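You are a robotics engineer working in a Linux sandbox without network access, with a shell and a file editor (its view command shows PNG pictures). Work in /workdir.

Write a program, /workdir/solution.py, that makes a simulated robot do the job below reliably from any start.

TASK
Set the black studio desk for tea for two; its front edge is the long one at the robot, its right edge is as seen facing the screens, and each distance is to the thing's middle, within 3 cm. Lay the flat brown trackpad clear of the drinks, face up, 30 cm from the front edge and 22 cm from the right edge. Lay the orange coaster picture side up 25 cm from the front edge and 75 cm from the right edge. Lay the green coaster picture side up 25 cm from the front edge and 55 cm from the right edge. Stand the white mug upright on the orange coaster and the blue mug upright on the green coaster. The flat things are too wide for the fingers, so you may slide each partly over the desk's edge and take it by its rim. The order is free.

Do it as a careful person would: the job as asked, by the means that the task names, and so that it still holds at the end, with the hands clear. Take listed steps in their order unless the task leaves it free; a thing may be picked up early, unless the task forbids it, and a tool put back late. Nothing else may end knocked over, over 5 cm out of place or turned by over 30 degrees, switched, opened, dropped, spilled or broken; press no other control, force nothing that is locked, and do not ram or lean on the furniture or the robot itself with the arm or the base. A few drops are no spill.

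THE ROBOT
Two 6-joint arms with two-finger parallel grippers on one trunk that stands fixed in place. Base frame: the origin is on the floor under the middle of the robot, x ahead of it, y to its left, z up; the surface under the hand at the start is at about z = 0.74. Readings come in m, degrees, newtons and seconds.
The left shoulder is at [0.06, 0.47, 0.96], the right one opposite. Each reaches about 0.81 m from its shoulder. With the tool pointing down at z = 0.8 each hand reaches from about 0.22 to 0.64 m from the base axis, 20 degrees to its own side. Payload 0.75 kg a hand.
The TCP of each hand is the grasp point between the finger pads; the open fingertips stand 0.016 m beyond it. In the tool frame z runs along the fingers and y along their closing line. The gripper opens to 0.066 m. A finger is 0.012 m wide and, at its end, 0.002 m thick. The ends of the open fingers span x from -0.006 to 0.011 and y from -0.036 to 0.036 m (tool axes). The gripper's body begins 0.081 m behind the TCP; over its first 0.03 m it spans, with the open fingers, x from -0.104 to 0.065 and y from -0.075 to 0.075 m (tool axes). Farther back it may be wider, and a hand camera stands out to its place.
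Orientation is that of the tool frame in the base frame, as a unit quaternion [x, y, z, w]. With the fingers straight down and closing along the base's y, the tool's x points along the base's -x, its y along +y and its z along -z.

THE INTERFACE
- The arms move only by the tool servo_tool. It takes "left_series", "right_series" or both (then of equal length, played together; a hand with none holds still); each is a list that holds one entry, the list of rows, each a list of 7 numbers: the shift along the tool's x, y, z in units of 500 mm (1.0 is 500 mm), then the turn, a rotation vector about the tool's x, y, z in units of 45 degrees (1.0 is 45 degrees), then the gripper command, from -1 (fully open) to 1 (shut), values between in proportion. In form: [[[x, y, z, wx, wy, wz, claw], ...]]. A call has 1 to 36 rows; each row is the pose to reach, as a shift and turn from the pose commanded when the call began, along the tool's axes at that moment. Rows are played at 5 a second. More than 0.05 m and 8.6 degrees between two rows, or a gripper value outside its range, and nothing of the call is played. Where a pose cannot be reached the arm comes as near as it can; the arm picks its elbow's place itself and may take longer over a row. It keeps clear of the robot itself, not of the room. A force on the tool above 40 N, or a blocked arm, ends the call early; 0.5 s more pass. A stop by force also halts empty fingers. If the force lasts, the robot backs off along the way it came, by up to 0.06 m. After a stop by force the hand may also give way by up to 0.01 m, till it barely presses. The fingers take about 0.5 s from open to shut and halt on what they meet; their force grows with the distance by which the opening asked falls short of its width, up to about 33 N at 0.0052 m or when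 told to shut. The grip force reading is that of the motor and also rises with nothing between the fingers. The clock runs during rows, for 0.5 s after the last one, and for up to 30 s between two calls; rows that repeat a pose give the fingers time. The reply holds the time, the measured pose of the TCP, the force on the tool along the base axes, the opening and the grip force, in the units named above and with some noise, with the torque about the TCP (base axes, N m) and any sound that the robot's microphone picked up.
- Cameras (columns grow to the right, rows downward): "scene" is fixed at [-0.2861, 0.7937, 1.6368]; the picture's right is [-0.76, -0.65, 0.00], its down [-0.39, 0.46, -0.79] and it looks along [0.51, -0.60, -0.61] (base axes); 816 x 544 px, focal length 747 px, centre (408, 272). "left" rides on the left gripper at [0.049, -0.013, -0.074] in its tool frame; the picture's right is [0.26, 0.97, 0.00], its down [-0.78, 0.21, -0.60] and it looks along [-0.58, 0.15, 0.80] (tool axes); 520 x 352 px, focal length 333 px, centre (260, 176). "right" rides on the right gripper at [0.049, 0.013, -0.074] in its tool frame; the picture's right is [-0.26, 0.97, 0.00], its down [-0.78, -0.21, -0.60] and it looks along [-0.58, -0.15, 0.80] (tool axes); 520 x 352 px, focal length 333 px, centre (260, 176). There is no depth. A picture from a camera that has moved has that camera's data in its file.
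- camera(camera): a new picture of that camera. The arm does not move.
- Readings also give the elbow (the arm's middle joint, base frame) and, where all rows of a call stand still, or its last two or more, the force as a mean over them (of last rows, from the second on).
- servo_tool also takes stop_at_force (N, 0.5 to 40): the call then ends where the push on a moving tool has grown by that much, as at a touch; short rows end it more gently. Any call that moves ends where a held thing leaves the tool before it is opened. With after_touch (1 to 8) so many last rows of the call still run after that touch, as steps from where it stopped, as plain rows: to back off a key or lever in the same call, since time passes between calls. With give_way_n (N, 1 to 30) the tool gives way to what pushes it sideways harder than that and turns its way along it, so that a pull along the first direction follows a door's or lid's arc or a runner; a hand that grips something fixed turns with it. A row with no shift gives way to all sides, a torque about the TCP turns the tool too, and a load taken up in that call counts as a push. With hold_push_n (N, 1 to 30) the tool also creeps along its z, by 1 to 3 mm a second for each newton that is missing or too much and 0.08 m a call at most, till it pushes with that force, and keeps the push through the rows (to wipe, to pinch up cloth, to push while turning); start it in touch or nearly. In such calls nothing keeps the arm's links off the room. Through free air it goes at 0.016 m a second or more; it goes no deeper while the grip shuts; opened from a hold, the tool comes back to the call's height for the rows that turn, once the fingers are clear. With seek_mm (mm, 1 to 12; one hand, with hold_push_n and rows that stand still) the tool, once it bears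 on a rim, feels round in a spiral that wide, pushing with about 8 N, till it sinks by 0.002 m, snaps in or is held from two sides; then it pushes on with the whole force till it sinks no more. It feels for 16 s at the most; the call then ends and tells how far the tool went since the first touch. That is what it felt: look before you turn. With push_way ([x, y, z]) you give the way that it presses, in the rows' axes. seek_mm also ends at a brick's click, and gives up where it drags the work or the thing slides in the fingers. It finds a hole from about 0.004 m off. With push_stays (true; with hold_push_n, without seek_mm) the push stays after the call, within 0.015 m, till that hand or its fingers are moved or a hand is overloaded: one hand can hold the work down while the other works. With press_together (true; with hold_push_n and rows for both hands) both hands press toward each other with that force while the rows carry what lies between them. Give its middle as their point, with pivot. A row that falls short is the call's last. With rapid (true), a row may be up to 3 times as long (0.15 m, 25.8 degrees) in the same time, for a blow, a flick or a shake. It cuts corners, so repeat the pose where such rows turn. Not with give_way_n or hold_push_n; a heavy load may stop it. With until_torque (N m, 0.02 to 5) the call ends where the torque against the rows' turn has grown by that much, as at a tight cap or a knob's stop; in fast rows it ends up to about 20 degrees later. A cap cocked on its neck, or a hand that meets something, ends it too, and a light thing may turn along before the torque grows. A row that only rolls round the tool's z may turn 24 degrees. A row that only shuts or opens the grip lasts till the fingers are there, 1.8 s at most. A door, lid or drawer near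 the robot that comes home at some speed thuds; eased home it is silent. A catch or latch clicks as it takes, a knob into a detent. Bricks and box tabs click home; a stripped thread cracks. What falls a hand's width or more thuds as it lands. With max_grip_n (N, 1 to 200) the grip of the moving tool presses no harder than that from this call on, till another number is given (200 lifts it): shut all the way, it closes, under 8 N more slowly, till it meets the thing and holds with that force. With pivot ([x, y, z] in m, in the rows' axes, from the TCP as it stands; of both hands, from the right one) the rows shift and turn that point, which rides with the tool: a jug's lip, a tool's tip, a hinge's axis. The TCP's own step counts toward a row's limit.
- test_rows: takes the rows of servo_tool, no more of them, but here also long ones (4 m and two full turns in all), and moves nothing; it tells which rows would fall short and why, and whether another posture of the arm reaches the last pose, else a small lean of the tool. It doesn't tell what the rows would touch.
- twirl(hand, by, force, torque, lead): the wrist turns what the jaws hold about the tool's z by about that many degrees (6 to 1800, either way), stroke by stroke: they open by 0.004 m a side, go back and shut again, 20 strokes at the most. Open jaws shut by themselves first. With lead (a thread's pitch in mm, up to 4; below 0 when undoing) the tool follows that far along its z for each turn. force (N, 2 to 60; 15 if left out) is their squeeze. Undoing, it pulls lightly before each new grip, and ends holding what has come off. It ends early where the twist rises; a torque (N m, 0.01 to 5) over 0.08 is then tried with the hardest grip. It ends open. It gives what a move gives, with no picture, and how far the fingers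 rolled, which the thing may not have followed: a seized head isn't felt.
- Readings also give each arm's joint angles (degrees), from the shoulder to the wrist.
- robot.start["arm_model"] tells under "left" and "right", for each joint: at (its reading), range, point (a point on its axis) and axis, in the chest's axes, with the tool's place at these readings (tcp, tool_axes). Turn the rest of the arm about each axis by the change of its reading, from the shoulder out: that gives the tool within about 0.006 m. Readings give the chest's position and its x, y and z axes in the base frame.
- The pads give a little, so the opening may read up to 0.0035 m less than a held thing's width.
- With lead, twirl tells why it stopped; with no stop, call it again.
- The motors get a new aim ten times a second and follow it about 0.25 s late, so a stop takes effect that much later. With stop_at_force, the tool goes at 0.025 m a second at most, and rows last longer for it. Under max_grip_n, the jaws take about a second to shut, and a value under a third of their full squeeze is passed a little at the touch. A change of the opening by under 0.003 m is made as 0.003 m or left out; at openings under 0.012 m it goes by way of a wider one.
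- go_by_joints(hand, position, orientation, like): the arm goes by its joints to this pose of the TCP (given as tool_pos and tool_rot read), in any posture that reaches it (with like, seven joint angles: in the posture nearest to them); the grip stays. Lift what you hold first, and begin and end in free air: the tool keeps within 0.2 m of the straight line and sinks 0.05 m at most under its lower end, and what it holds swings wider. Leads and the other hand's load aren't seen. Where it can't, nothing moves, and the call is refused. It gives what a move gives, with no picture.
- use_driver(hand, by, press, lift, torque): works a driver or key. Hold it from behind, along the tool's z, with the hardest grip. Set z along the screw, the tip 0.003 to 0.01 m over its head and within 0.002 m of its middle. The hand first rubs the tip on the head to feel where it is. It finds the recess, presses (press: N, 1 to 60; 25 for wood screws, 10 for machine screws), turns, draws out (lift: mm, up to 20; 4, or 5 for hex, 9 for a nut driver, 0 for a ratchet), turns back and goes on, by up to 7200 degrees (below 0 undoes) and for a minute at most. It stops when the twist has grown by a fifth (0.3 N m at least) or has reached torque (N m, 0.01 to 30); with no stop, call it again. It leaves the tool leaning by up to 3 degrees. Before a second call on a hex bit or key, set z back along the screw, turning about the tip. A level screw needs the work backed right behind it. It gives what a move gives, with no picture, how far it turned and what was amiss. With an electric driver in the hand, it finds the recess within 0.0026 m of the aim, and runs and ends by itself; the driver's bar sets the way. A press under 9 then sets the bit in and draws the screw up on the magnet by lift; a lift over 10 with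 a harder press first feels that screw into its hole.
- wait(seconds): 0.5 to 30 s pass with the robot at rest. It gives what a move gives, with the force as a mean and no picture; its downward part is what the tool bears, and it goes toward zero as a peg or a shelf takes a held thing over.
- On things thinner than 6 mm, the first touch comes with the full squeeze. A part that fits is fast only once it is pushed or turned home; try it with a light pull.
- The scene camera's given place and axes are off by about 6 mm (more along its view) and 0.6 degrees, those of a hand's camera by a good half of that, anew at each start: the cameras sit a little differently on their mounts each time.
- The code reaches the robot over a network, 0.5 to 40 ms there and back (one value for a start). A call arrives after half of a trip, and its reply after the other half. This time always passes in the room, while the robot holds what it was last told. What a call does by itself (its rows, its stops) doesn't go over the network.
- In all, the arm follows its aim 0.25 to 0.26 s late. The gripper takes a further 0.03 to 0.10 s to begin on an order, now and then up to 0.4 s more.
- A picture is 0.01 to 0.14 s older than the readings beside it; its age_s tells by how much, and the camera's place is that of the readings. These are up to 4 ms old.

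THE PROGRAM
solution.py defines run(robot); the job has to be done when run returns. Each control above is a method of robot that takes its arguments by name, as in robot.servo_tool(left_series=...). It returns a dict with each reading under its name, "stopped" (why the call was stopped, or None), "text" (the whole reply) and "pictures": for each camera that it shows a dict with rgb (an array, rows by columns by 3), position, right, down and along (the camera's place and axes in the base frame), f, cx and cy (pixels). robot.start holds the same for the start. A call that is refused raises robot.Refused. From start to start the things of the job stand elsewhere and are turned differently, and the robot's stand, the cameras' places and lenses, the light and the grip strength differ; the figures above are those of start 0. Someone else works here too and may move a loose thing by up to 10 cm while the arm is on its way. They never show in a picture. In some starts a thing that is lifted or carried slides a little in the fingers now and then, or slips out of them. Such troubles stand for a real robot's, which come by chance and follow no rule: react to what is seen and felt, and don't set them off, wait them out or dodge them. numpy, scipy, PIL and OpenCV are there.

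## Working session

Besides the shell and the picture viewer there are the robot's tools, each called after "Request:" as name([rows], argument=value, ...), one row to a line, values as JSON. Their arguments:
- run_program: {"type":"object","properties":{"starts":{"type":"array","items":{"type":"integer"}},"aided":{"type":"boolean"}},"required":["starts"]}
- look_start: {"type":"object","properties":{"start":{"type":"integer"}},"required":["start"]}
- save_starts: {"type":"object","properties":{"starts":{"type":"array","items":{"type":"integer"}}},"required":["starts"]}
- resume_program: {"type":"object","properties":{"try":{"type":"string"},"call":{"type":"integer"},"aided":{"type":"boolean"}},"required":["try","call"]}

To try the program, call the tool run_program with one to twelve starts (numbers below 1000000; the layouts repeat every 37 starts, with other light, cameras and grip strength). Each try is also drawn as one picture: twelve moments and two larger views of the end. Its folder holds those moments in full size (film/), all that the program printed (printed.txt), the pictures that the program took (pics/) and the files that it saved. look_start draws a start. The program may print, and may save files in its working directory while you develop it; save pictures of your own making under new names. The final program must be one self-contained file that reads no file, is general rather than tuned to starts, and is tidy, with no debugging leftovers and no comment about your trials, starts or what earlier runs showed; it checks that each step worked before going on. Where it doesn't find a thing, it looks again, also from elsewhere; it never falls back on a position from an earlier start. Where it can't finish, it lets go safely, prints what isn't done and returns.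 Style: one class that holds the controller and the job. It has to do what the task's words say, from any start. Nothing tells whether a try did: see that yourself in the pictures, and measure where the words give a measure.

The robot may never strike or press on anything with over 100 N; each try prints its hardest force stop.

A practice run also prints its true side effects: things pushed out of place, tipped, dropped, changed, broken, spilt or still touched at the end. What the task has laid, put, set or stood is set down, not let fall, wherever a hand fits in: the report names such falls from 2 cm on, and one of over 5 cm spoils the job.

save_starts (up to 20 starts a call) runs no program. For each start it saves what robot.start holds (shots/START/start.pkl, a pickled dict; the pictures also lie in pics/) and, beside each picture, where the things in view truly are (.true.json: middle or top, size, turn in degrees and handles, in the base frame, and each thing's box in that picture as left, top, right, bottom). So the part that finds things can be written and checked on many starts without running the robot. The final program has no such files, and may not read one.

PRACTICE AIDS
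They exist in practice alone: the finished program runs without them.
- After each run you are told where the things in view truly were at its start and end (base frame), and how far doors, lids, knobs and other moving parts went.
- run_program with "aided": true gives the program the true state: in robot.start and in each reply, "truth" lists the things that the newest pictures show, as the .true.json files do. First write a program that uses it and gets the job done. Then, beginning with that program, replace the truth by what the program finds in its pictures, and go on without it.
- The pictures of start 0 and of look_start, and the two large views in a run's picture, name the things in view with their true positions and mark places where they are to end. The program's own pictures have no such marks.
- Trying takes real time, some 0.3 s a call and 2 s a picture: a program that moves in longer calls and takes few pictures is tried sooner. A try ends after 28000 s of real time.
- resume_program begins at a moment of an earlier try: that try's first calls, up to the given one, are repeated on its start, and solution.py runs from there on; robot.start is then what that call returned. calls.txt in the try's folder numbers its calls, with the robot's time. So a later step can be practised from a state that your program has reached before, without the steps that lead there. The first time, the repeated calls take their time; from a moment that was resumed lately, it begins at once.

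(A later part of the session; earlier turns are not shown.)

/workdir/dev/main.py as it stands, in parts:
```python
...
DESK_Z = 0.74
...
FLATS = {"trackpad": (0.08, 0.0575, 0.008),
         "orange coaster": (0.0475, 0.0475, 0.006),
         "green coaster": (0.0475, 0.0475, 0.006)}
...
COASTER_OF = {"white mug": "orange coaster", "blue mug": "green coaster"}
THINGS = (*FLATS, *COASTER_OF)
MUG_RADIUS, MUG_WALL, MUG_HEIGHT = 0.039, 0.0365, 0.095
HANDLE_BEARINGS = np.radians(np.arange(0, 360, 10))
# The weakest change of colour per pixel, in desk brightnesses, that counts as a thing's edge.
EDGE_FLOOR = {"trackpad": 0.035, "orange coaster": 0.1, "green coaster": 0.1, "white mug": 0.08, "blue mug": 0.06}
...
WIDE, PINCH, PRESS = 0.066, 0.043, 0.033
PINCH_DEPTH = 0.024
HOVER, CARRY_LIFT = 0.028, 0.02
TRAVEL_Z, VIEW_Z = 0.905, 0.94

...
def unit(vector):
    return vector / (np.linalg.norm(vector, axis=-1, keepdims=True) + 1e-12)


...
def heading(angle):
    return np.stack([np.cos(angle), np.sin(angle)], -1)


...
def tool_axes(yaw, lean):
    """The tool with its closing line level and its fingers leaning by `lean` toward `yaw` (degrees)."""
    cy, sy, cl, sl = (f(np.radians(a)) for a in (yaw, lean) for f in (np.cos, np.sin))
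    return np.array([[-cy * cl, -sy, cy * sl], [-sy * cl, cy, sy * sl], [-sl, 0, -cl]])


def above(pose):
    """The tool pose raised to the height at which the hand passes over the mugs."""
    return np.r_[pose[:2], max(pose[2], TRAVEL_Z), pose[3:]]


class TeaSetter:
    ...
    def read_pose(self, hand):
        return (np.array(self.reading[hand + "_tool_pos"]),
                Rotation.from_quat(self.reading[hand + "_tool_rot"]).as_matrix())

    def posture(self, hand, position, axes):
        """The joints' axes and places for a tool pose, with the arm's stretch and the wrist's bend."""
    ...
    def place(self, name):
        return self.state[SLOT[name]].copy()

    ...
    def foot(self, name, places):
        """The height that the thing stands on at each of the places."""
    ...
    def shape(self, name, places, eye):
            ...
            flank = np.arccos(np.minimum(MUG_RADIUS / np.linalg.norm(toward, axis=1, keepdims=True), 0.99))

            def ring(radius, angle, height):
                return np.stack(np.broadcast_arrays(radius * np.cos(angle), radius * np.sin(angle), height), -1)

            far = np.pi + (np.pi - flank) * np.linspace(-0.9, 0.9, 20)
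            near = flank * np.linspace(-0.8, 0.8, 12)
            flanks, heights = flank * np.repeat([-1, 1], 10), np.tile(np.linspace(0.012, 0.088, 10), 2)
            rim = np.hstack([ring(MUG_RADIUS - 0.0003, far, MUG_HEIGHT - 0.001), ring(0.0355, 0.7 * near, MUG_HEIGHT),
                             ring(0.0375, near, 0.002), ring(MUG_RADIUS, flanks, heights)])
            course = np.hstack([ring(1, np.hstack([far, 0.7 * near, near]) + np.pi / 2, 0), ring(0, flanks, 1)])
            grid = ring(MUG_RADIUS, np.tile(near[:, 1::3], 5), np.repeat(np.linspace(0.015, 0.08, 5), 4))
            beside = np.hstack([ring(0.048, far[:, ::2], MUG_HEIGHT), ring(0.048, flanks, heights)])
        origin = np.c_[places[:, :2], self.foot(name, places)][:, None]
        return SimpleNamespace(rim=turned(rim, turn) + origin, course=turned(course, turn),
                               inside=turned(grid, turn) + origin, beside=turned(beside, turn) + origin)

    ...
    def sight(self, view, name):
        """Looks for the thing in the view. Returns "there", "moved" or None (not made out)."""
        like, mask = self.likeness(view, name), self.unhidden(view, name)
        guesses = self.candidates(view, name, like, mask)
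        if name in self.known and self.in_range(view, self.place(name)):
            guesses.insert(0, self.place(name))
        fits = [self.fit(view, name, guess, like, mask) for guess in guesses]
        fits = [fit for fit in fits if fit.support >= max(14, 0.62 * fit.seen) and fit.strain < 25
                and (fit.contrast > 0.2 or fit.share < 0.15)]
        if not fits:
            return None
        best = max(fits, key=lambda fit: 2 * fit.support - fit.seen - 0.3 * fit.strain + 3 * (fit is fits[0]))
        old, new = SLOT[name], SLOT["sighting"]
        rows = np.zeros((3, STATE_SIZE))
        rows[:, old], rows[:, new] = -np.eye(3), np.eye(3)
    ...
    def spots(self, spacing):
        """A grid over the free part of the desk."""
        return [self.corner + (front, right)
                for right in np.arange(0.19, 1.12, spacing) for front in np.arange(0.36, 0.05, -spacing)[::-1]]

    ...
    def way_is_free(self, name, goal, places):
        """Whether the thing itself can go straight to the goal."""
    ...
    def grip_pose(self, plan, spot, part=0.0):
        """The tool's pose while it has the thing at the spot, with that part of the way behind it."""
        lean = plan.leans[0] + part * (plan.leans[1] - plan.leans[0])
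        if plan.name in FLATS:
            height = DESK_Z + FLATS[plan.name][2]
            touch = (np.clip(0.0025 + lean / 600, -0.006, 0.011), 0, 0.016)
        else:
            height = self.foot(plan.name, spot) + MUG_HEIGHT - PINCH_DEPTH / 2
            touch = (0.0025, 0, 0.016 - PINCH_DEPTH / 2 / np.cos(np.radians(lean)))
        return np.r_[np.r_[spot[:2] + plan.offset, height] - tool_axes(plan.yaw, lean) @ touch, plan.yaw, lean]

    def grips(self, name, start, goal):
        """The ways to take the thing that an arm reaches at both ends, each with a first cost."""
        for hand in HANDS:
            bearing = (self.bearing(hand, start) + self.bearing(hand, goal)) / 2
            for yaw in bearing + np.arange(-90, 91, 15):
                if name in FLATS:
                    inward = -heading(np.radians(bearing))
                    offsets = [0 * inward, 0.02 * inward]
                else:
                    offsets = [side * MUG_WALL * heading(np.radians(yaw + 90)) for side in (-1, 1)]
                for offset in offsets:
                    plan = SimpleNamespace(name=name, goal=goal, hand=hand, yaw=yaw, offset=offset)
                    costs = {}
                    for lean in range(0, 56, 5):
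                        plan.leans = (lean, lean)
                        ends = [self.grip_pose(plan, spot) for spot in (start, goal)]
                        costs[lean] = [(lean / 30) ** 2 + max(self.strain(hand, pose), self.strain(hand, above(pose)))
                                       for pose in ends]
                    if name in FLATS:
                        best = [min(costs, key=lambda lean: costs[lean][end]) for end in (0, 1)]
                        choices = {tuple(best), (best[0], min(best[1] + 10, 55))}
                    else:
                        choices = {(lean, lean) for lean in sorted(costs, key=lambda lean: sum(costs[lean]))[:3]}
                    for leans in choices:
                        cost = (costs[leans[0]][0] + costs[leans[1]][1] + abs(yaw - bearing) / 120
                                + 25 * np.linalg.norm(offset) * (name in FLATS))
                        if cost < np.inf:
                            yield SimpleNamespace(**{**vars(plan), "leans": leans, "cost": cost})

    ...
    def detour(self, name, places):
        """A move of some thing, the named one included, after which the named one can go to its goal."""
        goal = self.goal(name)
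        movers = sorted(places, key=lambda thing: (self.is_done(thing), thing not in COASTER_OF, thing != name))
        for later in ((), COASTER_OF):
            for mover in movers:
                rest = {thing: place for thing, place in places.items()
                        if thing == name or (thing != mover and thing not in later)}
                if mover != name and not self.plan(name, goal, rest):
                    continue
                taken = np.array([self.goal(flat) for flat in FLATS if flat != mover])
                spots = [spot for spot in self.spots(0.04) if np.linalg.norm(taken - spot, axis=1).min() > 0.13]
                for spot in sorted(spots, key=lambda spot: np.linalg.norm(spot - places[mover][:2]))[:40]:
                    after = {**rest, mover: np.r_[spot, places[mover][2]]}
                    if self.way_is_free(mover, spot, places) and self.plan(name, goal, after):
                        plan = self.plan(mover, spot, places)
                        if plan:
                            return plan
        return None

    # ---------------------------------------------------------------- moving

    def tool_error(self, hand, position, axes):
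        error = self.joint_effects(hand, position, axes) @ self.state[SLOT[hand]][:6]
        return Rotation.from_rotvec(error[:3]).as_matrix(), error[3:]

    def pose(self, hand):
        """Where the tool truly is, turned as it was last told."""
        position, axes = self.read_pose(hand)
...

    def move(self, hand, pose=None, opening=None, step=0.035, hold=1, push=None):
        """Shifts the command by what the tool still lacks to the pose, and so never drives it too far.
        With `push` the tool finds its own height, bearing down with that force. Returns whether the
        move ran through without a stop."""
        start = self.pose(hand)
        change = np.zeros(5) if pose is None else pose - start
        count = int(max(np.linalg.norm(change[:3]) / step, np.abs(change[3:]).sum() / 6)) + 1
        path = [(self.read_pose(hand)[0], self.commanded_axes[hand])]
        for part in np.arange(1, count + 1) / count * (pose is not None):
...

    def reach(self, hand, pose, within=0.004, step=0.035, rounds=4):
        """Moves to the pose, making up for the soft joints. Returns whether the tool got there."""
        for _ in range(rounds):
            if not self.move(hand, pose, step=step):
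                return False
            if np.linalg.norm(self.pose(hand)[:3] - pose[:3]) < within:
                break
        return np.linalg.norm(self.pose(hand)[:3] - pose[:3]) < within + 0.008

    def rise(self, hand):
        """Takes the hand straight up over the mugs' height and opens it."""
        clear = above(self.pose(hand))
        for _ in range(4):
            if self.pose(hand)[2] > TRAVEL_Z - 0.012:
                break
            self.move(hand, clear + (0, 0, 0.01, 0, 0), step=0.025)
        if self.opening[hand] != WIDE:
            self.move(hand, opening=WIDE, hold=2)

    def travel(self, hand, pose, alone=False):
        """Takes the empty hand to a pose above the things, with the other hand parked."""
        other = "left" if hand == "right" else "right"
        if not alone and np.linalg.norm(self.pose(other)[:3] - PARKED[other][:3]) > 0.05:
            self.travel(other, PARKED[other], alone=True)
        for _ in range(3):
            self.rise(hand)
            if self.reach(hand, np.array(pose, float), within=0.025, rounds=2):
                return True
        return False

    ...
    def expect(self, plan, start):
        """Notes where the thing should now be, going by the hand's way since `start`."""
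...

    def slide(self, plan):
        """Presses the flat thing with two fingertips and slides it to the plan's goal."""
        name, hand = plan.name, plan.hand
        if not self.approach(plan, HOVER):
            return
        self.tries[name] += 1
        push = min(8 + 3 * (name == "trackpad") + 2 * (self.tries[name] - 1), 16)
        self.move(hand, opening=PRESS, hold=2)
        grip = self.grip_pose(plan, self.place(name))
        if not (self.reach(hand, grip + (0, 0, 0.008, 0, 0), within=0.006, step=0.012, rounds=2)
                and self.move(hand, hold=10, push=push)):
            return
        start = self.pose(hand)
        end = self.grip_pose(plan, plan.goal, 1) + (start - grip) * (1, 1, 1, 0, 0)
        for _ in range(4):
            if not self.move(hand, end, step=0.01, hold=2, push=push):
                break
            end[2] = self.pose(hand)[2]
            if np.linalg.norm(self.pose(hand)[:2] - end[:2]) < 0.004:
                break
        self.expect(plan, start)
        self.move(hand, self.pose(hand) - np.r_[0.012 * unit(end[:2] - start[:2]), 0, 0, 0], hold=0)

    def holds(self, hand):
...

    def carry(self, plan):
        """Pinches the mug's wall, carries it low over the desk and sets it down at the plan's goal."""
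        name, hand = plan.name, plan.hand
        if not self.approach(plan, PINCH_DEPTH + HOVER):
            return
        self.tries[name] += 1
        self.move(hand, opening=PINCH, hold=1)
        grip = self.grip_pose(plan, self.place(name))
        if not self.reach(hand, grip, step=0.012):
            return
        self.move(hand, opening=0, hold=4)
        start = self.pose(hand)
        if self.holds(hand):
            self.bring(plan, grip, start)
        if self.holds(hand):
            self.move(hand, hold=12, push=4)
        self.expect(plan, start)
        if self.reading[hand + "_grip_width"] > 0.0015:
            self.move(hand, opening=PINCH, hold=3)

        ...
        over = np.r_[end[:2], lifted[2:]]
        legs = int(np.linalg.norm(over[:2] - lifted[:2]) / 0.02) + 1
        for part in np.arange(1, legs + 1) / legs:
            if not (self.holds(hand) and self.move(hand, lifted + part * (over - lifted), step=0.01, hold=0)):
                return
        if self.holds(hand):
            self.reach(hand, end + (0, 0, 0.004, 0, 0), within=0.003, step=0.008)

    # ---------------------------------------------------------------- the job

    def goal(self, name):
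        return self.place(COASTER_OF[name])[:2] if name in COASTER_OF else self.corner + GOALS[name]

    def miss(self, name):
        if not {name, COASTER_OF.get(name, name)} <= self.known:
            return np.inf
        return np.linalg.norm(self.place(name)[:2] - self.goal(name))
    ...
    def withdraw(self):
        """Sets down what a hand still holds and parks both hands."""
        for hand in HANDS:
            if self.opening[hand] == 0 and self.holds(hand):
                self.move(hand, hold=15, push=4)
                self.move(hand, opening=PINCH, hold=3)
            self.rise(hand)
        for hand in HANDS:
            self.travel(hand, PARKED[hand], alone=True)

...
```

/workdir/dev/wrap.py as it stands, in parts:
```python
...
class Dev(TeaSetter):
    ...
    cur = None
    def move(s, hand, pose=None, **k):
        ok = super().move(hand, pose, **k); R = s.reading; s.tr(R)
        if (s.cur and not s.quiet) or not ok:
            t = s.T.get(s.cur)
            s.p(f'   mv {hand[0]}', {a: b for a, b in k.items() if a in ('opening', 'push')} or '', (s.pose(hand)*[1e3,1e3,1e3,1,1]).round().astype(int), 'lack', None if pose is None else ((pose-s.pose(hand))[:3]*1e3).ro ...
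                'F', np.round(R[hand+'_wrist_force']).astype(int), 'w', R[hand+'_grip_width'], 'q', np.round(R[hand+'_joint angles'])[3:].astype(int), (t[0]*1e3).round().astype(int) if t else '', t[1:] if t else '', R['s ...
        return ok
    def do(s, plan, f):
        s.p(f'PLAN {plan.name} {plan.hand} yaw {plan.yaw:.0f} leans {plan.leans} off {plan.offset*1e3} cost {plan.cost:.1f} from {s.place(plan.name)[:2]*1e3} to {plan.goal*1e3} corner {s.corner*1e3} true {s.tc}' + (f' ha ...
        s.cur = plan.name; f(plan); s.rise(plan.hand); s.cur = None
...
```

View /workdir/dev/v.png

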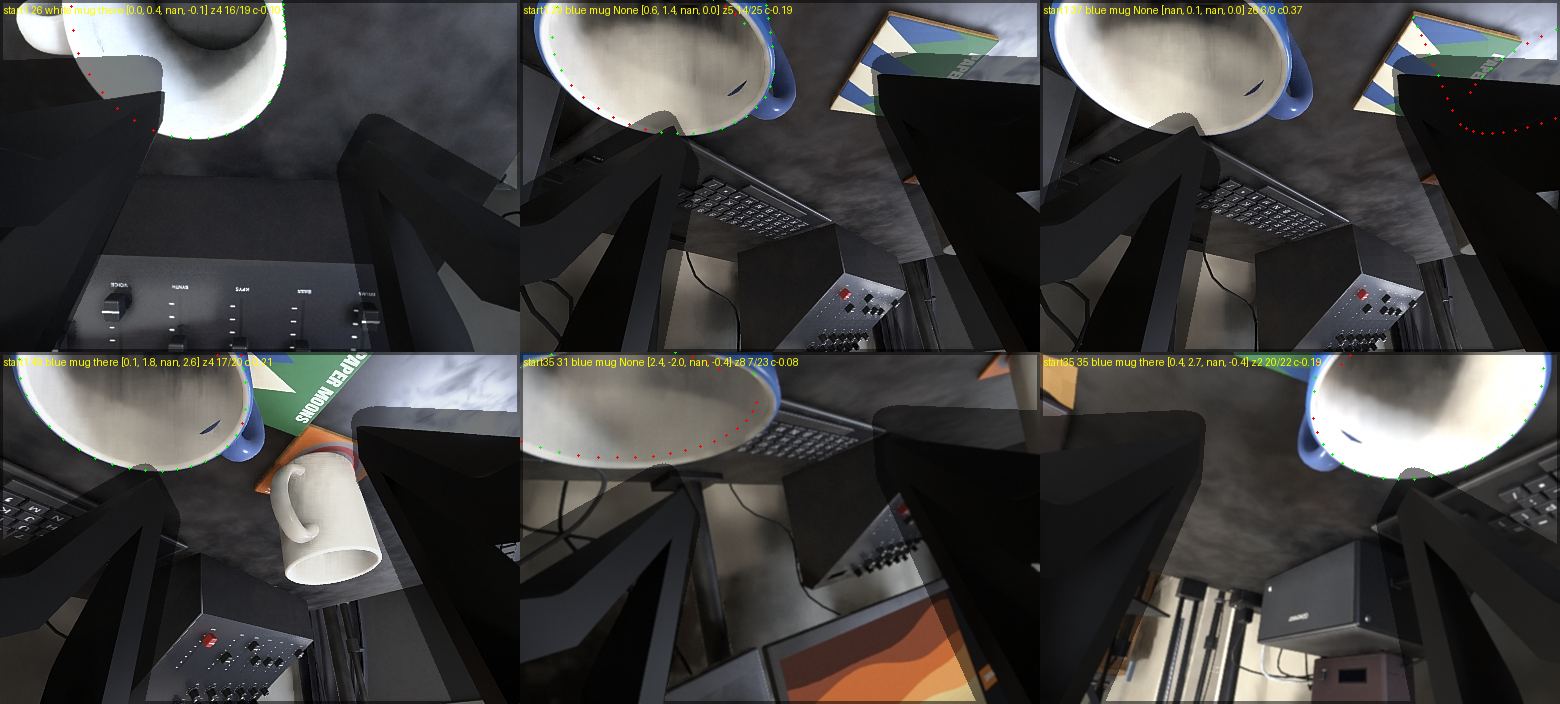

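```bash
cd /workdir; cp dev/main.py dev/main_v1.py; python3 - <<'E'
import re
s=open('dev/main.py').read()
def rep(a,b,n=1):
    global s
    assert s.count(a)==n,(a,s.count(a))
    s=s.replace(a,b)
rep('''MUG_RADIUS, MUG_WALL, MUG_HEIGHT = 0.039, 0.0365, 0.095
''','''MUG_RADIUS, MUG_WALL, MUG_HEIGHT = 0.039, 0.0365, 0.095
LIP_RADIUS = {"white mug": 0.04, "blue mug": 0.039}
''')
rep('ring(MUG_RADIUS - 0.0003, far,','ring(LIP_RADIUS[name], far,')
rep('''PINCH_DEPTH = 0.024
HOVER, CARRY_LIFT = 0.028, 0.02
''','''PINCH_DEPTH = 0.026
HOVER, CARRY_LIFT = 0.028, 0.029
''')
rep('''            guesses.insert(0, self.place(name))
''','''            around = 0.007 * heading(HANDLE_BEARINGS[::6]) if name in COASTER_OF else []
            guesses = [self.place(name) + (*nudge, 0) for nudge in [(0, 0), *around]] + guesses
''')
rep('''        if plan.name in FLATS:
            height = DESK_Z + FLATS[plan.name][2]
            touch = (np.clip(0.0025 + lean / 600, -0.006, 0.011), 0, 0.016)
        else:
            height = self.foot(plan.name, spot) + MUG_HEIGHT - PINCH_DEPTH / 2
            touch = (0.0025, 0, 0.016 - PINCH_DEPTH / 2 / np.cos(np.radians(lean)))
        return np.r_[np.r_[spot[:2] + plan.offset, height] - tool_axes(plan.yaw, lean) @ touch, plan.yaw, lean]
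''','''        if plan.name in FLATS:
            point = np.r_[spot[:2] + plan.offset, DESK_Z + FLATS[plan.name][2]]
            touch = (min(0.0025 + lean / 600, 0.011), 0, 0.016)
        else:
            # The part of the slanting finger that is inside the mug is kept short and centred on the wall.
            slant = np.tan(np.radians(lean + 6))
            depth = min(PINCH_DEPTH, 0.021 / slant)
            ahead = (depth * slant - 0.017 * np.cos(np.radians(lean))) / 2 * heading(np.radians(plan.yaw))
            point = np.r_[spot[:2] + plan.offset + ahead, self.foot(plan.name, spot) + MUG_HEIGHT - depth]
            touch = (0.011, 0, 0.016)
        return np.r_[point - tool_axes(plan.yaw, lean) @ touch, plan.yaw, lean]
''')
rep('for lean in range(0, 56, 5):','for lean in range(0, 56 if name in FLATS else 41, 5):')
rep('''                spots = [spot for spot in self.spots(0.04) if np.linalg.norm(taken - spot, axis=1).min() > 0.13]
                for spot in sorted(spots, key=lambda spot: np.linalg.norm(spot - places[mover][:2]))[:40]:
                    after = {**rest, mover: np.r_[spot, places[mover][2]]}
                    if self.way_is_free(mover, spot, places) and self.plan(name, goal, after):
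                        plan = self.plan(mover, spot, places)
                        if plan:
                            return plan
        return None
''','''                spots = [spot for spot in self.spots(0.04) if np.linalg.norm(taken - spot, axis=1).min() > 0.13
                         and self.way_is_free(mover, spot, places)]
                options = []
                for spot in sorted(spots, key=lambda spot: np.linalg.norm(spot - places[mover][:2]) + spot[0])[:40]:
                    then = self.plan(name, goal, {**rest, mover: np.r_[spot, places[mover][2]]})
                    first = then and self.plan(mover, spot, places)
                    if first:
                        options.append((first.cost + then.cost + 5 * np.linalg.norm(spot - places[mover][:2]), first))
                    if len(options) == 8:
                        break
                if options:
                    return min(options, key=lambda option: option[0])[1]
        return None
''')
a=s.index('    def move(self, hand, pose=None'); b=s.index('    def reach(self')
s=s[:a]+'''    def play(self, hand, path=(), opening=None, hold=1, push=None):
        """Shifts the command as the path of read poses leads away from the present one, then holds it for
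        some rows. With `push` the tool finds its own height, bearing down with that force. Returns
        whether the rows ran through without a stop."""
        path = [(self.read_pose(hand)[0], self.commanded_axes[hand]), *path]
        path += [path[-1]] * hold
        self.opening[hand] = self.opening[hand] if opening is None else opening
        for first in range(0, len(path) - 1, 36):
            (origin, frame), *part = path[first:first + 37]
            rows = [[*(position - origin) @ frame / 0.5,
                     *Rotation.from_matrix(frame.T @ axes).as_rotvec() / np.radians(45),
                     1 - 2 * self.opening[hand] / WIDE] for position, axes in part]
            options = {"hold_push_n": push, "push_way": (-frame[2]).tolist()} if push else {}
            self.reading = self.robot.servo_tool(**{hand + "_series": [np.array(rows).tolist()]}, **options)
            axes = self.read_pose(hand)[1]
            astray = Rotation.from_matrix(axes.T @ part[-1][1]).magnitude() > np.radians(6)
            self.commanded_axes[hand] = axes if self.reading["stopped"] or astray else part[-1][1]
            if self.reading["stopped"]:
                return False
        return True

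    def move(self, hand, pose, step=0.035, **options):
        """Shifts the command by what the tool still lacks to the pose, and so never drives it too far."""
        start = self.pose(hand)
        count = int(max(np.linalg.norm((pose - start)[:3]) / step, np.abs(pose - start)[3:].sum() / 6)) + 1
        path = [(self.read_pose(hand)[0], self.commanded_axes[hand])]
        for true in np.linspace(start, pose, count + 1)[1:]:
            turn, error = self.tool_error(hand, true[:3], tool_axes(*true[3:]))
            position, axes = path[-1]
            shift = true[:3] - error - position
            swing = Rotation.from_matrix(axes.T @ turn.T @ tool_axes(*true[3:])).as_rotvec()
            pieces = int(max(np.linalg.norm(swing) / np.radians(8), np.linalg.norm(shift) / 0.045)) + 1
            path += [(position + part * shift, axes @ Rotation.from_rotvec(part * swing).as_matrix())
                     for part in np.linspace(0, 1, pieces + 1)[1:]]
        return self.play(hand, path[1:], **options)

'''+s[b:]
a=s.index('    def rise(self'); b=s.index('    def travel(self')
s=s[:a]+'''    def lift_off(self, hand):
        """Raises the arm by its shoulder alone. In a straight lift the wrist would turn while the shoulder
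        still sticks, and the fingers would drag along what they touch."""
        position, axes, shoulder = self.read_pose(hand)[0], self.commanded_axes[hand], self.shoulder[hand]
        hinge = self.posture(hand, position, axes).axes[1]
        turns = Rotation.from_rotvec(np.outer(np.radians([-2, -4, -5.5, -7]), hinge)).as_matrix()
        self.play(hand, [(shoulder + turn @ (position - shoulder), turn @ axes) for turn in turns], hold=0)

    def rise(self, hand):
        """Takes the hand up over the mugs' height and opens it."""
        if self.pose(hand)[2] < TRAVEL_Z - 0.05:
            self.lift_off(hand)
        clear = above(self.pose(hand))
        for _ in range(4):
            if self.pose(hand)[2] > TRAVEL_Z - 0.012:
                break
            self.move(hand, clear + (0, 0, 0.005, 0, 0), step=0.025)
        if self.opening[hand] != WIDE:
            self.play(hand, opening=WIDE, hold=2)

'''+s[b:]
rep('self.move(hand, opening=PRESS, hold=2)','self.play(hand, opening=PRESS, hold=2)')
rep('and self.move(hand, hold=10, push=push)):','and self.play(hand, hold=10, push=push)):')
rep('''        self.move(hand, self.pose(hand) - np.r_[0.012 * unit(end[:2] - start[:2]), 0, 0, 0], hold=0)
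''','')
a=s.index('        self.move(hand, opening=PINCH, hold=1)'); b=s.index('    # ---------------------------------------------------------------- the job')
s=s[:a]+'''        self.play(hand, opening=PINCH)
        grip = self.grip_pose(plan, self.place(name))
        if not self.reach(hand, grip, step=0.012, rounds=3) or self.pose(hand)[2] > grip[2] + 0.006:
            return
        self.play(hand, opening=0, hold=4)
        start = self.pose(hand)
        if self.holds(hand):
            self.bring(plan, grip, start)
        self.set_down(hand)
        self.expect(plan, start)

    def bring(self, plan, grip, start):
        """Takes the held mug to just over the goal, in short legs that keep its height. Ends at a stop or slip."""
        hand = plan.hand
        along = heading(np.radians(plan.yaw))
        end = self.grip_pose(plan, plan.goal)
        end[:2] += along * (along @ (start - grip)[:2])
        end[2] += start[2] - grip[2]
        lifted = np.r_[start[:2], max(start[2], end[2] - 0.006) + CARRY_LIFT, end[3:]]
        if not self.reach(hand, lifted, within=0.007, step=0.012, rounds=5):
            return
        over = np.r_[end[:2], lifted[2:]]
        for leg in np.linspace(lifted, over, int(np.linalg.norm(over[:2] - lifted[:2]) / 0.018) + 2)[1:]:
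            if not (self.holds(hand) and self.move(hand, leg, step=0.01, hold=0)):
                return
        if self.holds(hand):
            self.reach(hand, end + (0, 0, 0.013, 0, 0), within=0.003, step=0.008, rounds=3)

    def set_down(self, hand):
        """Lowers a held mug until it sinks no more, and lets go."""
        heights = []
        while self.holds(hand) and len(heights) < 5 and (len(heights) < 2 or heights[-1] < heights[-2] - 0.002):
            self.play(hand, hold=6 if heights else 12, push=4)
            heights.append(self.pose(hand)[2])
        if self.reading[hand + "_grip_width"] > 0.0015:
            self.play(hand, opening=PINCH, hold=3)

'''+s[b:]
rep('''            if self.opening[hand] == 0 and self.holds(hand):
                self.move(hand, hold=15, push=4)
                self.move(hand, opening=PINCH, hold=3)
''','''            if self.opening[hand] == 0:
                self.set_down(hand)
''')
open('dev/main.py','w').write(s)
w=open('dev/wrap.py').read()
w=w.replace('''    def move(s, hand, pose=None, **k):
        ok = super().move(hand, pose, **k); R''','''    tgt = None
    def move(s, hand, pose, **k):
        s.tgt = pose; return super().move(hand, pose, **k)
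    def play(s, hand, path=(), **k):
        pose, s.tgt = s.tgt, None
        ok = super().play(hand, path, **k); R''')
w=w.replace("true {s.tc}'","true {s.tc*1e3 if s.tc is not None else 0}'")
open('dev/wrap.py','w').write(w)
E
grep -n "self.move(hand, \(opening\|hold\)" dev/main.py; time python3 dev/tp.py | cut -c1-230
```

```text
0 oL -27 0/0 g31 c0.1 | gL -55 10/30 g27 c1.5 | wL -81 5/5 g26 c0.7 | bR 43 30/30 g24 c3.2 | tR 87 0/0 g39 c0.5   2s
1 oL -39 0/0 g53 c0.0 | gL -54 5/30 g37 c1.3 | wL -29 5/5 g22 c0.6 | bR 38 30/30 g25 c2.3 | tR 84 0/0 g35 c0.5   2s
2 oL -37 0/0 g52 c0.0 | gR 37 0/30 g37 c1.4 | wL -18 0/0 g27 c0.1 | bR 24 25/25 g17 c3.2 | tR 88 0/0 g42 c0.5   2s
3 oL -37 0/10 g44 c0.2 | gL -50 10/35 g29 c2.1 | wL -59 5/5 g29 c0.5 | bR 39 35/35 g13 c5.9 | tR 8 0/20 g36 c0.6   2s
4 oL -36 0/0 g57 c0.0 | gL -22 0/25 g24 c1.2 | wL -75 0/0 g27 c0.6 | bR 44 35/35 g13 c5.9 | tR 89 0/0 g44 c0.5   2s
5 oL -38 0/0 g48 c0.0 | gL -53 15/30 g37 c1.5 | wL -50 0/0 g28 c0.3 | bR 10 25/25 g17 c3.5 | tR 85 0/0 g36 c0.5   2s
6 oL -39 0/0 g49 c0.0 | gL -54 10/30 g25 c1.5 | wL -20 5/5 g26 c0.1 | bR 29 25/25 g28 c2.3 | tR 85 0/0 g36 c0.5   2s
7 oL -36 0/10 g44 c0.2 | gR 31 15/35 g25 c2.6 | wL -0 15/15 g24 c0.9 | bR 53 35/35 g26 c4.0 | tR 8 0/20 g36 c0.6   2s
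8 oL -31 0/5 g39 c0.0 | gL -44 15/30 g37 c1.5 | wL 14 5/5 g26 c0.4 | b*R -2 25/25 g20 c3.9 | bL -17 25/25 g15 c3.8 | tR -0 0/15 g33 c0.5   10s
9 oL -39 0/10 g33 c0.2 | gL -50 15/35 g29 c2.4 | wL -60 20/20 g23 c1.8 | bR 37 35/35 g29 c3.8 | tR 6 0/20 g37 c0.6   2s
10 oL -36 0/0 g35 c0.0 | gL -51 0/25 g42 c0.7 | wL 17 0/0 g28 c0.3 | bR 58 40/40 g14 c5.5 | tR 91 0/0 g44 c0.5   1s
11 oL -38 0/0 g54 c0.0 | gL -53 15/30 g37 c1.5 | wL -20 0/0 g28 c0.0 | bR 56 30/30 g22 c2.6 | tR 88 0/0 g32 c0.5   1s
12 oL -12 0/0 g33 c0.2 | gL -54 5/30 g33 c1.3 | wL -22 0/0 g30 c0.0 | bR 72 25/25 g20 c3.0 | tR 86 0/0 g37 c0.5   1s
13 oL -60 0/10 g26 c0.3 | gR 52 0/25 g30 c0.7 | wL -28 5/5 g28 c0.1 | bR 21 20/20 g27 c1.1 | tR 92 0/0 g42 c0.6   1s
14 oL -39 0/0 g50 c0.0 | gL -54 5/30 g36 c1.3 | wL -20 5/5 g28 c0.1 | bR 39 30/30 g28 c2.2 | tR 85 0/0 g36 c0.5   1s
15 oL -79 0/0 g37 c0.4 | gL -49 0/25 g44 c0.7 | wL -20 0/0 g20 c0.6 | bR 42 40/40 g14 c5.7 | tR 90 0/0 g45 c0.5   1s
16 oL 29 0/20 g24 c1.3 | gR 6 0/35 g29 c1.7 | wL -90 0/0 g28 c0.5 | bR 22 20/20 g23 c1.4 | tR 79 0/0 g26 c0.6   2s
17 oL 37 0/20 g25 c1.3 | gL -50 5/35 g29 c2.1 | wL 24 0/0 g27 c0.5 | bR 22 35/35 g28 c3.8 | tR 6 0/20 g38 c0.6   1s
18 oL -40 0/20 g51 c0.4 | gR 32 0/30 g31 c1.4 | wL -23 15/15 g30 c0.5 | bR 47 30/30 g25 c3.0 | tR 17 0/20 g26 c0.5   1s
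19 oL -20 0/10 g24 c0.5 | gL -48 15/35 g29 c2.3 | wL -22 10/10 g29 c0.2 | bR 68 35/35 g27 c4.0 | tR 8 0/20 g35 c0.6   1s
20 oL -48 0/15 g45 c0.3 | gR 19 0/15 g27 c0.6 | wL 20 10/10 g26 c0.7 | bR -44 0/0 g28 c0.9 | tR 86 0/0 g37 c0.6   1s
21 oL -43 0/10 g50 c0.1 | gR 47 10/25 g37 c0.8 | wL -22 5/5 g22 c0.5 | bR 20 20/20 g29 c1.1 | tR 82 0/0 g31 c0.5   1s
22 oL -44 0/10 g45 c0.1 | gL -56 10/35 g29 c2.3 | wL -10 20/20 g24 c1.2 | bR -6 20/20 g28 c1.4 | tR 82 0/0 g30 c0.5   2s
23 oL -26 0/20 g21 c1.0 | gR 17 0/35 g18 c2.6 | wL -26 20/20 g26 c1.0 | bR 20 25/25 g19 c3.1 | tR 16 0/20 g27 c0.5   2s
24 oL 36 0/10 g13 c2.5 | gL -52 15/30 g33 c1.5 | wL -70 0/0 g28 c0.4 | bR 13 25/25 g28 c2.5 | tR 86 0/0 g36 c0.5   2s
25 oL -39 0/20 g50 c0.4 | gR 2 0/35 g21 c2.8 | wL 9 10/10 g26 c0.7 | bR 48 30/30 g25 c3.0 | tR 16 0/20 g28 c0.5   1s
26 oL -59 0/10 g32 c0.2 | gR 21 0/25 g32 c1.0 | wL -30 5/5 g20 c0.8 | bR 79 20/20 g21 c1.8 | tR 81 0/0 g30 c0.5   2s
27 oL -44 0/10 g63 c0.1 | gR 48 5/25 g30 c0.7 | wL -9 5/5 g27 c0.2 | bR 36 20/20 g28 c1.1 | tR 83 0/0 g32 c0.5   1s
28 oL 10 0/15 g18 c1.5 | gL -50 10/35 g29 c2.1 | wL 8 5/5 g26 c0.4 | bR 53 40/40 g14 c5.4 | tR 4 0/20 g40 c0.6   2s
29 oL -42 0/20 g31 c0.4 | gR 47 0/30 g27 c1.3 | wL -97 10/10 g25 c1.3 | bR 33 30/30 g29 c2.2 | tR 16 0/20 g27 c0.5   1s
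30 oL -36 0/0 g31 c0.0 | gL -22 0/25 g24 c1.2 | wL -16 0/0 g28 c0.0 | bR 72 40/40 g25 c4.2 | tR 87 0/0 g39 c0.5   1s
31 oL -52 0/0 g29 c0.1 | gL -50 0/25 g44 c0.7 | wL -2 0/0 g26 c0.2 | bR 42 35/35 g13 c5.8 | tR 92 0/0 g43 c0.5   1s
32 oL -38 0/10 g51 c0.2 | gL -48 15/35 g29 c2.3 | wL 31 5/5 g29 c0.4 | bR 67 35/35 g27 c4.0 | tR 7 0/20 g36 c0.6   1s
33 oL -34 0/0 g33 c0.0 | gL -51 0/25 g40 c0.7 | wL -2 0/0 g29 c0.1 | bR 73 40/40 g25 c4.2 | tR 88 0/0 g42 c0.5   1s
34 oL -36 0/0 g58 c0.0 | gL -52 0/25 g38 c0.7 | wL -9 0/0 g29 c0.0 | bR 71 40/40 g29 c4.1 | tR 91 0/0 g44 c0.5   1s
35 oL -33 0/5 g52 c0.0 | gL -48 5/30 g37 c1.4 | wL -72 5/5 g27 c0.9 | b*R 30 40/40 g14 c6.6 | bL -48 30/30 g25 c3.1 | tR 1 0/15 g33 c0.5   11s
36 oL -40 0/20 g31 c0.5 | gR 47 0/30 g37 c1.3 | wL -23 15/15 g24 c0.7 | bR 18 30/30 g25 c2.4 | tR 16 0/20 g27 c0.5   1s
real	1m14.407s
user	1m13.900s
sys	0m0.125s
```

```bash
cd /workdir; cat dev/main.py dev/wrap.py > solution.py; cat > dev/sum.sh <<'E'
#!/bin/bash
for d in "$@"; do echo "== $d $(tail -1 $d/trace.txt | sed -E "s/END ([0-9.]+) .*\{(.*)\}.*/\1 \2/; s/[a-z' ]+://g") looks $(grep -c ^look $d/trace.txt)"; grep ^PLAN $d/trace.txt | awk '{printf "%s%s ", substr($2,1,1), ($3=="left"||$4=="left")?"L":"R"}'; echo; grep -iE "stop|blocked|left the|above" $d/trace.txt | cut -c1-220; done
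E
chmod +x dev/sum.sh
```

```text
(no output)
```

Request:
run_program(starts=[1,35,47,40], aided=true)

```text
start 1: the program ran to its end; ended at 344 s after 234 calls; force stops 0; side effects: mug tipped; picture: runs/010_start1/film.png
truly, at the start (base frame, m): trackpad middle [0.372, -0.27, 0.744], turned -93.0 degrees; studio desk top top [0.605, 0.09, 0.74], turned -90.0 degrees; printed coaster middle [0.361, 0.151, 0.743], turned -61.0 degrees; printed coaster middle [0.321, -0.001, 0.743], turned 38.0 degrees; mug middle [0.538, 0.476, 0.787], turned -89.0 degrees; mug middle [0.551, -0.165, 0.787], turned 98.0 degrees; stream music knob middle [0.352, 0.36, 0.779], turned to 135.0 degrees (shut 0.0, open 270.0); stream alerts knob middle [0.302, 0.36, 0.779], turned to 135.0 degrees (shut 0.0, open 270.0); stream voice knob middle [0.352, 0.41, 0.779], turned to 0.0 degrees (shut 0.0, open 270.0); stream game knob middle [0.302, 0.41, 0.779], turned to 135.0 degrees (shut 0.0, open 270.0); stream break button middle [0.32, 0.472, 0.773], slid to -0.0 (shut 0.0, open 0.003); stream outro button middle [0.289, 0.472, 0.773], slid to -0.0 (shut 0.0, open 0.003); stream controller middle [0.322, 0.465, 0.755], turned -90.0 degrees; mixer main fader middle [0.71, 0.315, 0.85], slid to -0.0 (shut 0.0, open 0.06); stream screen button middle [0.32, 0.508, 0.773], slid to -0.0 (shut 0.0, open 0.003); stream camera button middle [0.32, 0.544, 0.773], slid to -0.0 (shut 0.0, open 0.003)
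truly, at the end (base frame, m): trackpad middle [0.552, -0.326, 0.744], turned -93.0 degrees; studio desk top top [0.605, 0.09, 0.74], turned -90.0 degrees; printed coaster middle [0.492, 0.196, 0.743], turned -61.0 degrees; printed coaster middle [0.498, 0.006, 0.743], turned 39.0 degrees; mug middle [0.499, 0.177, 0.793], turned -87.0 degrees; mug middle [0.567, -0.145, 0.785], turned 88.0 degrees; stream alerts knob middle [0.302, 0.36, 0.779], turned to 135.0 degrees (shut 0.0, open 270.0); stream game knob middle [0.302, 0.41, 0.779], turned to 135.0 degrees (shut 0.0, open 270.0); stream music knob middle [0.352, 0.36, 0.779], turned to 135.0 degrees (shut 0.0, open 270.0); stream voice knob middle [0.352, 0.41, 0.779], turned to 0.0 degrees (shut 0.0, open 270.0); stream outro button middle [0.289, 0.472, 0.773], slid to -0.0 (shut 0.0, open 0.003); stream break button middle [0.32, 0.472, 0.773], slid to -0.0 (shut 0.0, open 0.003); stream intro button middle [0.289, 0.508, 0.773], slid to -0.0 (shut 0.0, open 0.003); stream controller middle [0.322, 0.465, 0.755], turned -90.0 degrees; stream screen button middle [0.32, 0.508, 0.773], slid to -0.0 (shut 0.0, open 0.003); stream clip button middle [0.289, 0.544, 0.773], slid to -0.0 (shut 0.0, open 0.003)
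truly, parts that move: stream music knob turns from 0 (shut) to 270 (open) degrees: 135 at the start, 135 to 135 on the way, 135 at the end; stream alerts knob turns from 0 (shut) to 270 (open) degrees: 135 at the start, 135 to 135 on the way, 135 at the end; stream voice knob turns from 0 (shut) to 270 (open) degrees: 0 at the start, 0 to 0 on the way, 0 at the end; stream game knob turns from 0 (shut) to 270 (open) degrees: 135 at the start, 135 to 135 on the way, 135 at the end; stream break button slides from 0 (shut) to 3 (open) mm: -0 at the start, -0 to -0 on the way, -0 at the end; stream outro button slides from 0 (shut) to 3 (open) mm: -0 at the start, -0 to -0 on the way, -0 at the end; mixer main fader slides from 0 (shut) to 60 (open) mm: -0 at the start, -0 to -0 on the way, -0 at the end; stream screen button slides from 0 (shut) to 3 (open) mm: -0 at the start, -0 to -0 on the way, -0 at the end
Done: the trackpad is 0.3 cm from its place.
Done: the orange coaster is 0.7 cm from its place.
Done: the green coaster is 0.5 cm from its place.
Done: the white mug is 0.8 cm from its place.
Not done: the blue mug, as it or its place was not found.

start 35: the program ran to its end; ended at 346 s after 128 calls; force stops 0; side effects: none; picture: runs/010_start35/film.png
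truly, at the start (base frame, m): trackpad middle [0.361, -0.2, 0.745], turned -93.0 degrees; studio desk top top [0.655, 0.14, 0.74], turned -90.0 degrees; printed coaster middle [0.372, 0.186, 0.743], turned 55.0 degrees; printed coaster middle [0.37, 0.028, 0.743], turned 109.0 degrees; mug middle [0.636, 0.5, 0.787], turned 101.0 degrees; mug middle [0.63, -0.105, 0.787], turned -114.0 degrees; stream music knob middle [0.402, 0.41, 0.779], turned to 135.0 degrees (shut 0.0, open 270.0); stream alerts knob middle [0.352, 0.41, 0.779], turned to 135.0 degrees (shut 0.0, open 270.0); stream voice knob middle [0.402, 0.46, 0.779], turned to 0.0 degrees (shut 0.0, open 270.0); stream game knob middle [0.352, 0.46, 0.779], turned to 135.0 degrees (shut 0.0, open 270.0); stream break button middle [0.37, 0.522, 0.773], slid to -0.0 (shut 0.0, open 0.003); stream outro button middle [0.339, 0.522, 0.773], slid to -0.0 (shut 0.0, open 0.003); stream controller middle [0.372, 0.515, 0.755], turned -90.0 degrees; stream screen button middle [0.37, 0.558, 0.773], slid to -0.0 (shut 0.0, open 0.003); stream intro button middle [0.339, 0.558, 0.773], slid to -0.0 (shut 0.0, open 0.003); stream camera button middle [0.37, 0.594, 0.773], slid to -0.0 (shut 0.0, open 0.003)
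truly, at the end (base frame, m): trackpad middle [0.597, -0.271, 0.744], turned -92.0 degrees; studio desk top top [0.655, 0.14, 0.74], turned -90.0 degrees; printed coaster middle [0.553, 0.248, 0.743], turned 55.0 degrees; printed coaster middle [0.539, 0.053, 0.743], turned 109.0 degrees; mug middle [0.55, 0.261, 0.793], turned 99.0 degrees; mug middle [0.63, -0.105, 0.787], turned -114.0 degrees; stream alerts knob middle [0.352, 0.41, 0.779], turned to 135.0 degrees (shut 0.0, open 270.0); stream game knob middle [0.352, 0.46, 0.779], turned to 135.0 degrees (shut 0.0, open 270.0); stream music knob middle [0.402, 0.41, 0.779], turned to 135.0 degrees (shut 0.0, open 270.0); stream voice knob middle [0.402, 0.46, 0.779], turned to 0.0 degrees (shut 0.0, open 270.0); stream outro button middle [0.339, 0.522, 0.773], slid to -0.0 (shut 0.0, open 0.003); stream break button middle [0.37, 0.522, 0.773], slid to -0.0 (shut 0.0, open 0.003); stream intro button middle [0.339, 0.558, 0.773], slid to -0.0 (shut 0.0, open 0.003); stream controller middle [0.372, 0.515, 0.755], turned -90.0 degrees; stream screen button middle [0.37, 0.558, 0.773], slid to -0.0 (shut 0.0, open 0.003); stream clip button middle [0.339, 0.594, 0.773], slid to -0.0 (shut 0.0, open 0.003)
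truly, parts that move: stream music knob turns from 0 (shut) to 270 (open) degrees: 135 at the start, 135 to 135 on the way, 135 at the end; stream alerts knob turns from 0 (shut) to 270 (open) degrees: 135 at the start, 135 to 135 on the way, 135 at the end; stream voice knob turns from 0 (shut) to 270 (open) degrees: 0 at the start, 0 to 0 on the way, 0 at the end; stream game knob turns from 0 (shut) to 270 (open) degrees: 135 at the start, 135 to 135 on the way, 135 at the end; stream break button slides from 0 (shut) to 3 (open) mm: -0 at the start, -0 to -0 on the way, -0 at the end; stream outro button slides from 0 (shut) to 3 (open) mm: -0 at the start, -0 to -0 on the way, -0 at the end; stream screen button slides from 0 (shut) to 3 (open) mm: -0 at the start, -0 to -0 on the way, -0 at the end; stream intro button slides from 0 (shut) to 3 (open) mm: -0 at the start, -0 to -0 on the way, -0 at the end
Done: the trackpad is 0.7 cm from its place.
Done: the orange coaster is 0.7 cm from its place.
Done: the green coaster is 0.8 cm from its place.
Done: the white mug is 0.3 cm from its place.
Not done: the blue mug is 17.2 cm from its place.

start 47: the program crashed; ended at 118 s after 67 calls; force stops 0; side effects: none; picture: runs/010_start47/film.png
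truly, at the start (base frame, m): trackpad middle [0.37, -0.204, 0.744], turned -93.0 degrees; studio desk top top [0.605, 0.14, 0.74], turned -90.0 degrees; printed coaster middle [0.315, 0.202, 0.743], turned 97.0 degrees; printed coaster middle [0.325, 0.031, 0.743], turned -25.0 degrees; mug middle [0.536, 0.46, 0.787], turned -146.0 degrees; mug middle [0.597, -0.098, 0.787], turned -65.0 degrees; stream music knob middle [0.352, 0.41, 0.779], turned to 135.0 degrees (shut 0.0, open 270.0); stream alerts knob middle [0.302, 0.41, 0.779], turned to 135.0 degrees (shut 0.0, open 270.0); stream voice knob middle [0.352, 0.46, 0.779], turned to 0.0 degrees (shut 0.0, open 270.0); stream game knob middle [0.302, 0.46, 0.779], turned to 135.0 degrees (shut 0.0, open 270.0); mixer main fader middle [0.71, 0.365, 0.85], slid to -0.0 (shut 0.0, open 0.06); stream break button middle [0.32, 0.522, 0.773], slid to -0.0 (shut 0.0, open 0.003); stream controller middle [0.322, 0.515, 0.755], turned -90.0 degrees; stream outro button middle [0.289, 0.522, 0.773], slid to -0.0 (shut 0.0, open 0.003); mixer tape fader middle [0.735, 0.435, 0.866], slid to 0.03 (shut 0.0, open 0.06); mixer voice fader middle [0.71, 0.478, 0.85], slid to -0.0 (shut 0.0, open 0.06)
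truly, at the end (base frame, m): trackpad middle [0.37, -0.204, 0.744], turned -93.0 degrees; studio desk top top [0.605, 0.14, 0.74], turned -90.0 degrees; printed coaster middle [0.508, 0.242, 0.743], turned 97.0 degrees; printed coaster middle [0.505, 0.042, 0.743], turned -25.0 degrees; mug middle [0.536, 0.46, 0.787], turned -146.0 degrees; mug middle [0.597, -0.098, 0.787], turned -65.0 degrees; stream alerts knob middle [0.302, 0.41, 0.779], turned to 135.0 degrees (shut 0.0, open 270.0); stream music knob middle [0.352, 0.41, 0.779], turned to 135.0 degrees (shut 0.0, open 270.0); stream game knob middle [0.302, 0.46, 0.779], turned to 135.0 degrees (shut 0.0, open 270.0); stream voice knob middle [0.352, 0.46, 0.779], turned to 0.0 degrees (shut 0.0, open 270.0); stream outro button middle [0.289, 0.522, 0.773], slid to -0.0 (shut 0.0, open 0.003); stream break button middle [0.32, 0.522, 0.773], slid to -0.0 (shut 0.0, open 0.003); stream controller middle [0.322, 0.515, 0.755], turned -90.0 degrees; stream intro button middle [0.289, 0.558, 0.773], slid to -0.0 (shut 0.0, open 0.003); stream screen button middle [0.32, 0.558, 0.773], slid to -0.0 (shut 0.0, open 0.003); stream clip button middle [0.289, 0.594, 0.773], slid to -0.0 (shut 0.0, open 0.003)
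truly, parts that move: stream music knob turns from 0 (shut) to 270 (open) degrees: 135 at the start, 135 to 135 on the way, 135 at the end; stream alerts knob turns from 0 (shut) to 270 (open) degrees: 135 at the start, 135 to 135 on the way, 135 at the end; stream voice knob turns from 0 (shut) to 270 (open) degrees: 0 at the start, 0 to 0 on the way, 0 at the end; stream game knob turns from 0 (shut) to 270 (open) degrees: 135 at the start, 135 to 135 on the way, 135 at the end; mixer main fader slides from 0 (shut) to 60 (open) mm: -0 at the start, -0 to -0 on the way, -0 at the end; stream break button slides from 0 (shut) to 3 (open) mm: -0 at the start, -0 to -0 on the way, -0 at the end; stream outro button slides from 0 (shut) to 3 (open) mm: -0 at the start, -0 to -0 on the way, -0 at the end; mixer tape fader slides from 0 (shut) to 60 (open) mm: 30 at the start, 30 to 30 on the way, 30 at the end
Traceback (most recent call last):
  File "solution.py", line 1046, in run
    try: d.run()
         ~~~~~^^
  File "solution.py", line 973, in run
    self.set_the_desk()
    ~~~~~~~~~~~~~~~~~^^
  File "solution.py", line 954, in set_the_desk
    (self.slide if plan.name in FLATS else self.carry)(plan)
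    ~~~~~~~~~~~~~~~~~~~~~~~~~~~~~~~~~~~~~~~~~~~~~~~~~~^^^^^^
  File "solution.py", line 1043, in carry
    def carry(s, plan): s.do(plan, super().carry)
                        ~~~~^^^^^^^^^^^^^^^^^^^^^
  File "solution.py", line 1041, in do
    s.cur = plan.name; f(plan); s.rise(plan.hand); s.cur = None
                       ~^^^^^^
  File "solution.py", line 867, in carry
    if not self.approach(plan, PINCH_DEPTH + HOVER):
           ~~~~~~~~~~~~~^^^^^^^^^^^^^^^^^^^^^^^^^^^
  File "solution.py", line 822, in approach
    if not (self.travel(hand, above(hover)) and self.reach(hand, hover, within=0.01, rounds=2)):
                                                ~~~~~~~~~~^^^^^^^^^^^^^^^^^^^^^^^^^^^^^^^^^^^^
  File "solution.py", line 779, in reach
    if not self.move(hand, pose, step=step):
           ~~~~~~~~~^^^^^^^^^^^^^^^^^^^^^^^
  File "solution.py", line 1030, in move
    s.tgt = pose; return super().move(hand, pose, **k)
                         ~~~~~~~~~~~~^^^^^^^^^^^^^^^^^
  File "solution.py", line 774, in move
    return self.play(hand, path[1:], **options)
           ~~~~~~~~~^^^^^^^^^^^^^^^^^^^^^^^^^^^
  File "solution.py", line 1033, in play
    ok = super().play(hand, path, **k); R = s.reading; s.tr(R)
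                                                       ~~~~^^^
  File "solution.py", line 1000, in tr
    if 'desk' in t['name']: s.tc = np.array([t['top'][0]-.355, t['top'][1]-.64])
                                             ~^^^^^^^
KeyError: 'top'

start 40: the program ran to its end; ended at 322 s after 228 calls; force stops 0; side effects: none; picture: runs/010_start40/film.png
truly, at the start (base frame, m): trackpad middle [0.401, -0.264, 0.744], turned -93.0 degrees; studio desk top top [0.655, 0.09, 0.74], turned -90.0 degrees; printed coaster middle [0.376, 0.16, 0.743], turned -77.0 degrees; printed coaster middle [0.385, 0.002, 0.743], turned 35.0 degrees; mug middle [0.547, 0.491, 0.787], turned 125.0 degrees; mug middle [0.542, -0.133, 0.787], turned 173.0 degrees; stream music knob middle [0.402, 0.36, 0.779], turned to 135.0 degrees (shut 0.0, open 270.0); stream alerts knob middle [0.352, 0.36, 0.779], turned to 135.0 degrees (shut 0.0, open 270.0); stream voice knob middle [0.402, 0.41, 0.779], turned to 0.0 degrees (shut 0.0, open 270.0); stream game knob middle [0.352, 0.41, 0.779], turned to 135.0 degrees (shut 0.0, open 270.0); stream break button middle [0.37, 0.472, 0.773], slid to -0.0 (shut 0.0, open 0.003); stream outro button middle [0.339, 0.472, 0.773], slid to -0.0 (shut 0.0, open 0.003); stream controller middle [0.372, 0.465, 0.755], turned -90.0 degrees; stream screen button middle [0.37, 0.508, 0.773], slid to -0.0 (shut 0.0, open 0.003); stream intro button middle [0.339, 0.508, 0.773], slid to -0.0 (shut 0.0, open 0.003); stream camera button middle [0.37, 0.544, 0.773], slid to -0.0 (shut 0.0, open 0.003)
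truly, at the end (base frame, m): trackpad middle [0.602, -0.333, 0.744], turned -92.0 degrees; studio desk top top [0.655, 0.09, 0.74], turned -90.0 degrees; printed coaster middle [0.56, 0.194, 0.743], turned -77.0 degrees; printed coaster middle [0.545, -0.007, 0.743], turned 34.0 degrees; mug middle [0.551, 0.209, 0.793], turned 125.0 degrees; mug middle [0.531, -0.01, 0.793], turned 166.0 degrees; stream alerts knob middle [0.352, 0.36, 0.779], turned to 135.0 degrees (shut 0.0, open 270.0); stream game knob middle [0.352, 0.41, 0.779], turned to 135.0 degrees (shut 0.0, open 270.0); stream outro button middle [0.339, 0.472, 0.773], slid to -0.0 (shut 0.0, open 0.003); stream music knob middle [0.402, 0.36, 0.779], turned to 135.0 degrees (shut 0.0, open 270.0); stream voice knob middle [0.402, 0.41, 0.779], turned to 0.0 degrees (shut 0.0, open 270.0); stream break button middle [0.37, 0.472, 0.773], slid to -0.0 (shut 0.0, open 0.003); stream intro button middle [0.339, 0.508, 0.773], slid to -0.0 (shut 0.0, open 0.003); stream screen button middle [0.37, 0.508, 0.773], slid to -0.0 (shut 0.0, open 0.003); stream controller middle [0.372, 0.465, 0.755], turned -90.0 degrees; stream clip button middle [0.339, 0.544, 0.773], slid to -0.0 (shut 0.0, open 0.003)
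truly, parts that move: stream music knob turns from 0 (shut) to 270 (open) degrees: 135 at the start, 135 to 135 on the way, 135 at the end; stream alerts knob turns from 0 (shut) to 270 (open) degrees: 135 at the start, 135 to 135 on the way, 135 at the end; stream voice knob turns from 0 (shut) to 270 (open) degrees: 0 at the start, 0 to 0 on the way, 0 at the end; stream game knob turns from 0 (shut) to 270 (open) degrees: 135 at the start, 135 to 135 on the way, 135 at the end; stream break button slides from 0 (shut) to 3 (open) mm: -0 at the start, -0 to -0 on the way, -0 at the end; stream outro button slides from 0 (shut) to 3 (open) mm: -0 at the start, -0 to -0 on the way, -0 at the end; stream screen button slides from 0 (shut) to 3 (open) mm: -0 at the start, -0 to -0 on the way, -0 at the end; stream intro button slides from 0 (shut) to 3 (open) mm: -0 at the start, -0 to -0 on the way, -0 at the end
Done: the trackpad is 0.3 cm from its place.
Done: the orange coaster is 1.2 cm from its place.
Done: the green coaster is 0.8 cm from its place.
Done: the white mug is 0.3 cm from its place.
Done: the blue mug is 0.9 cm from its place.
```

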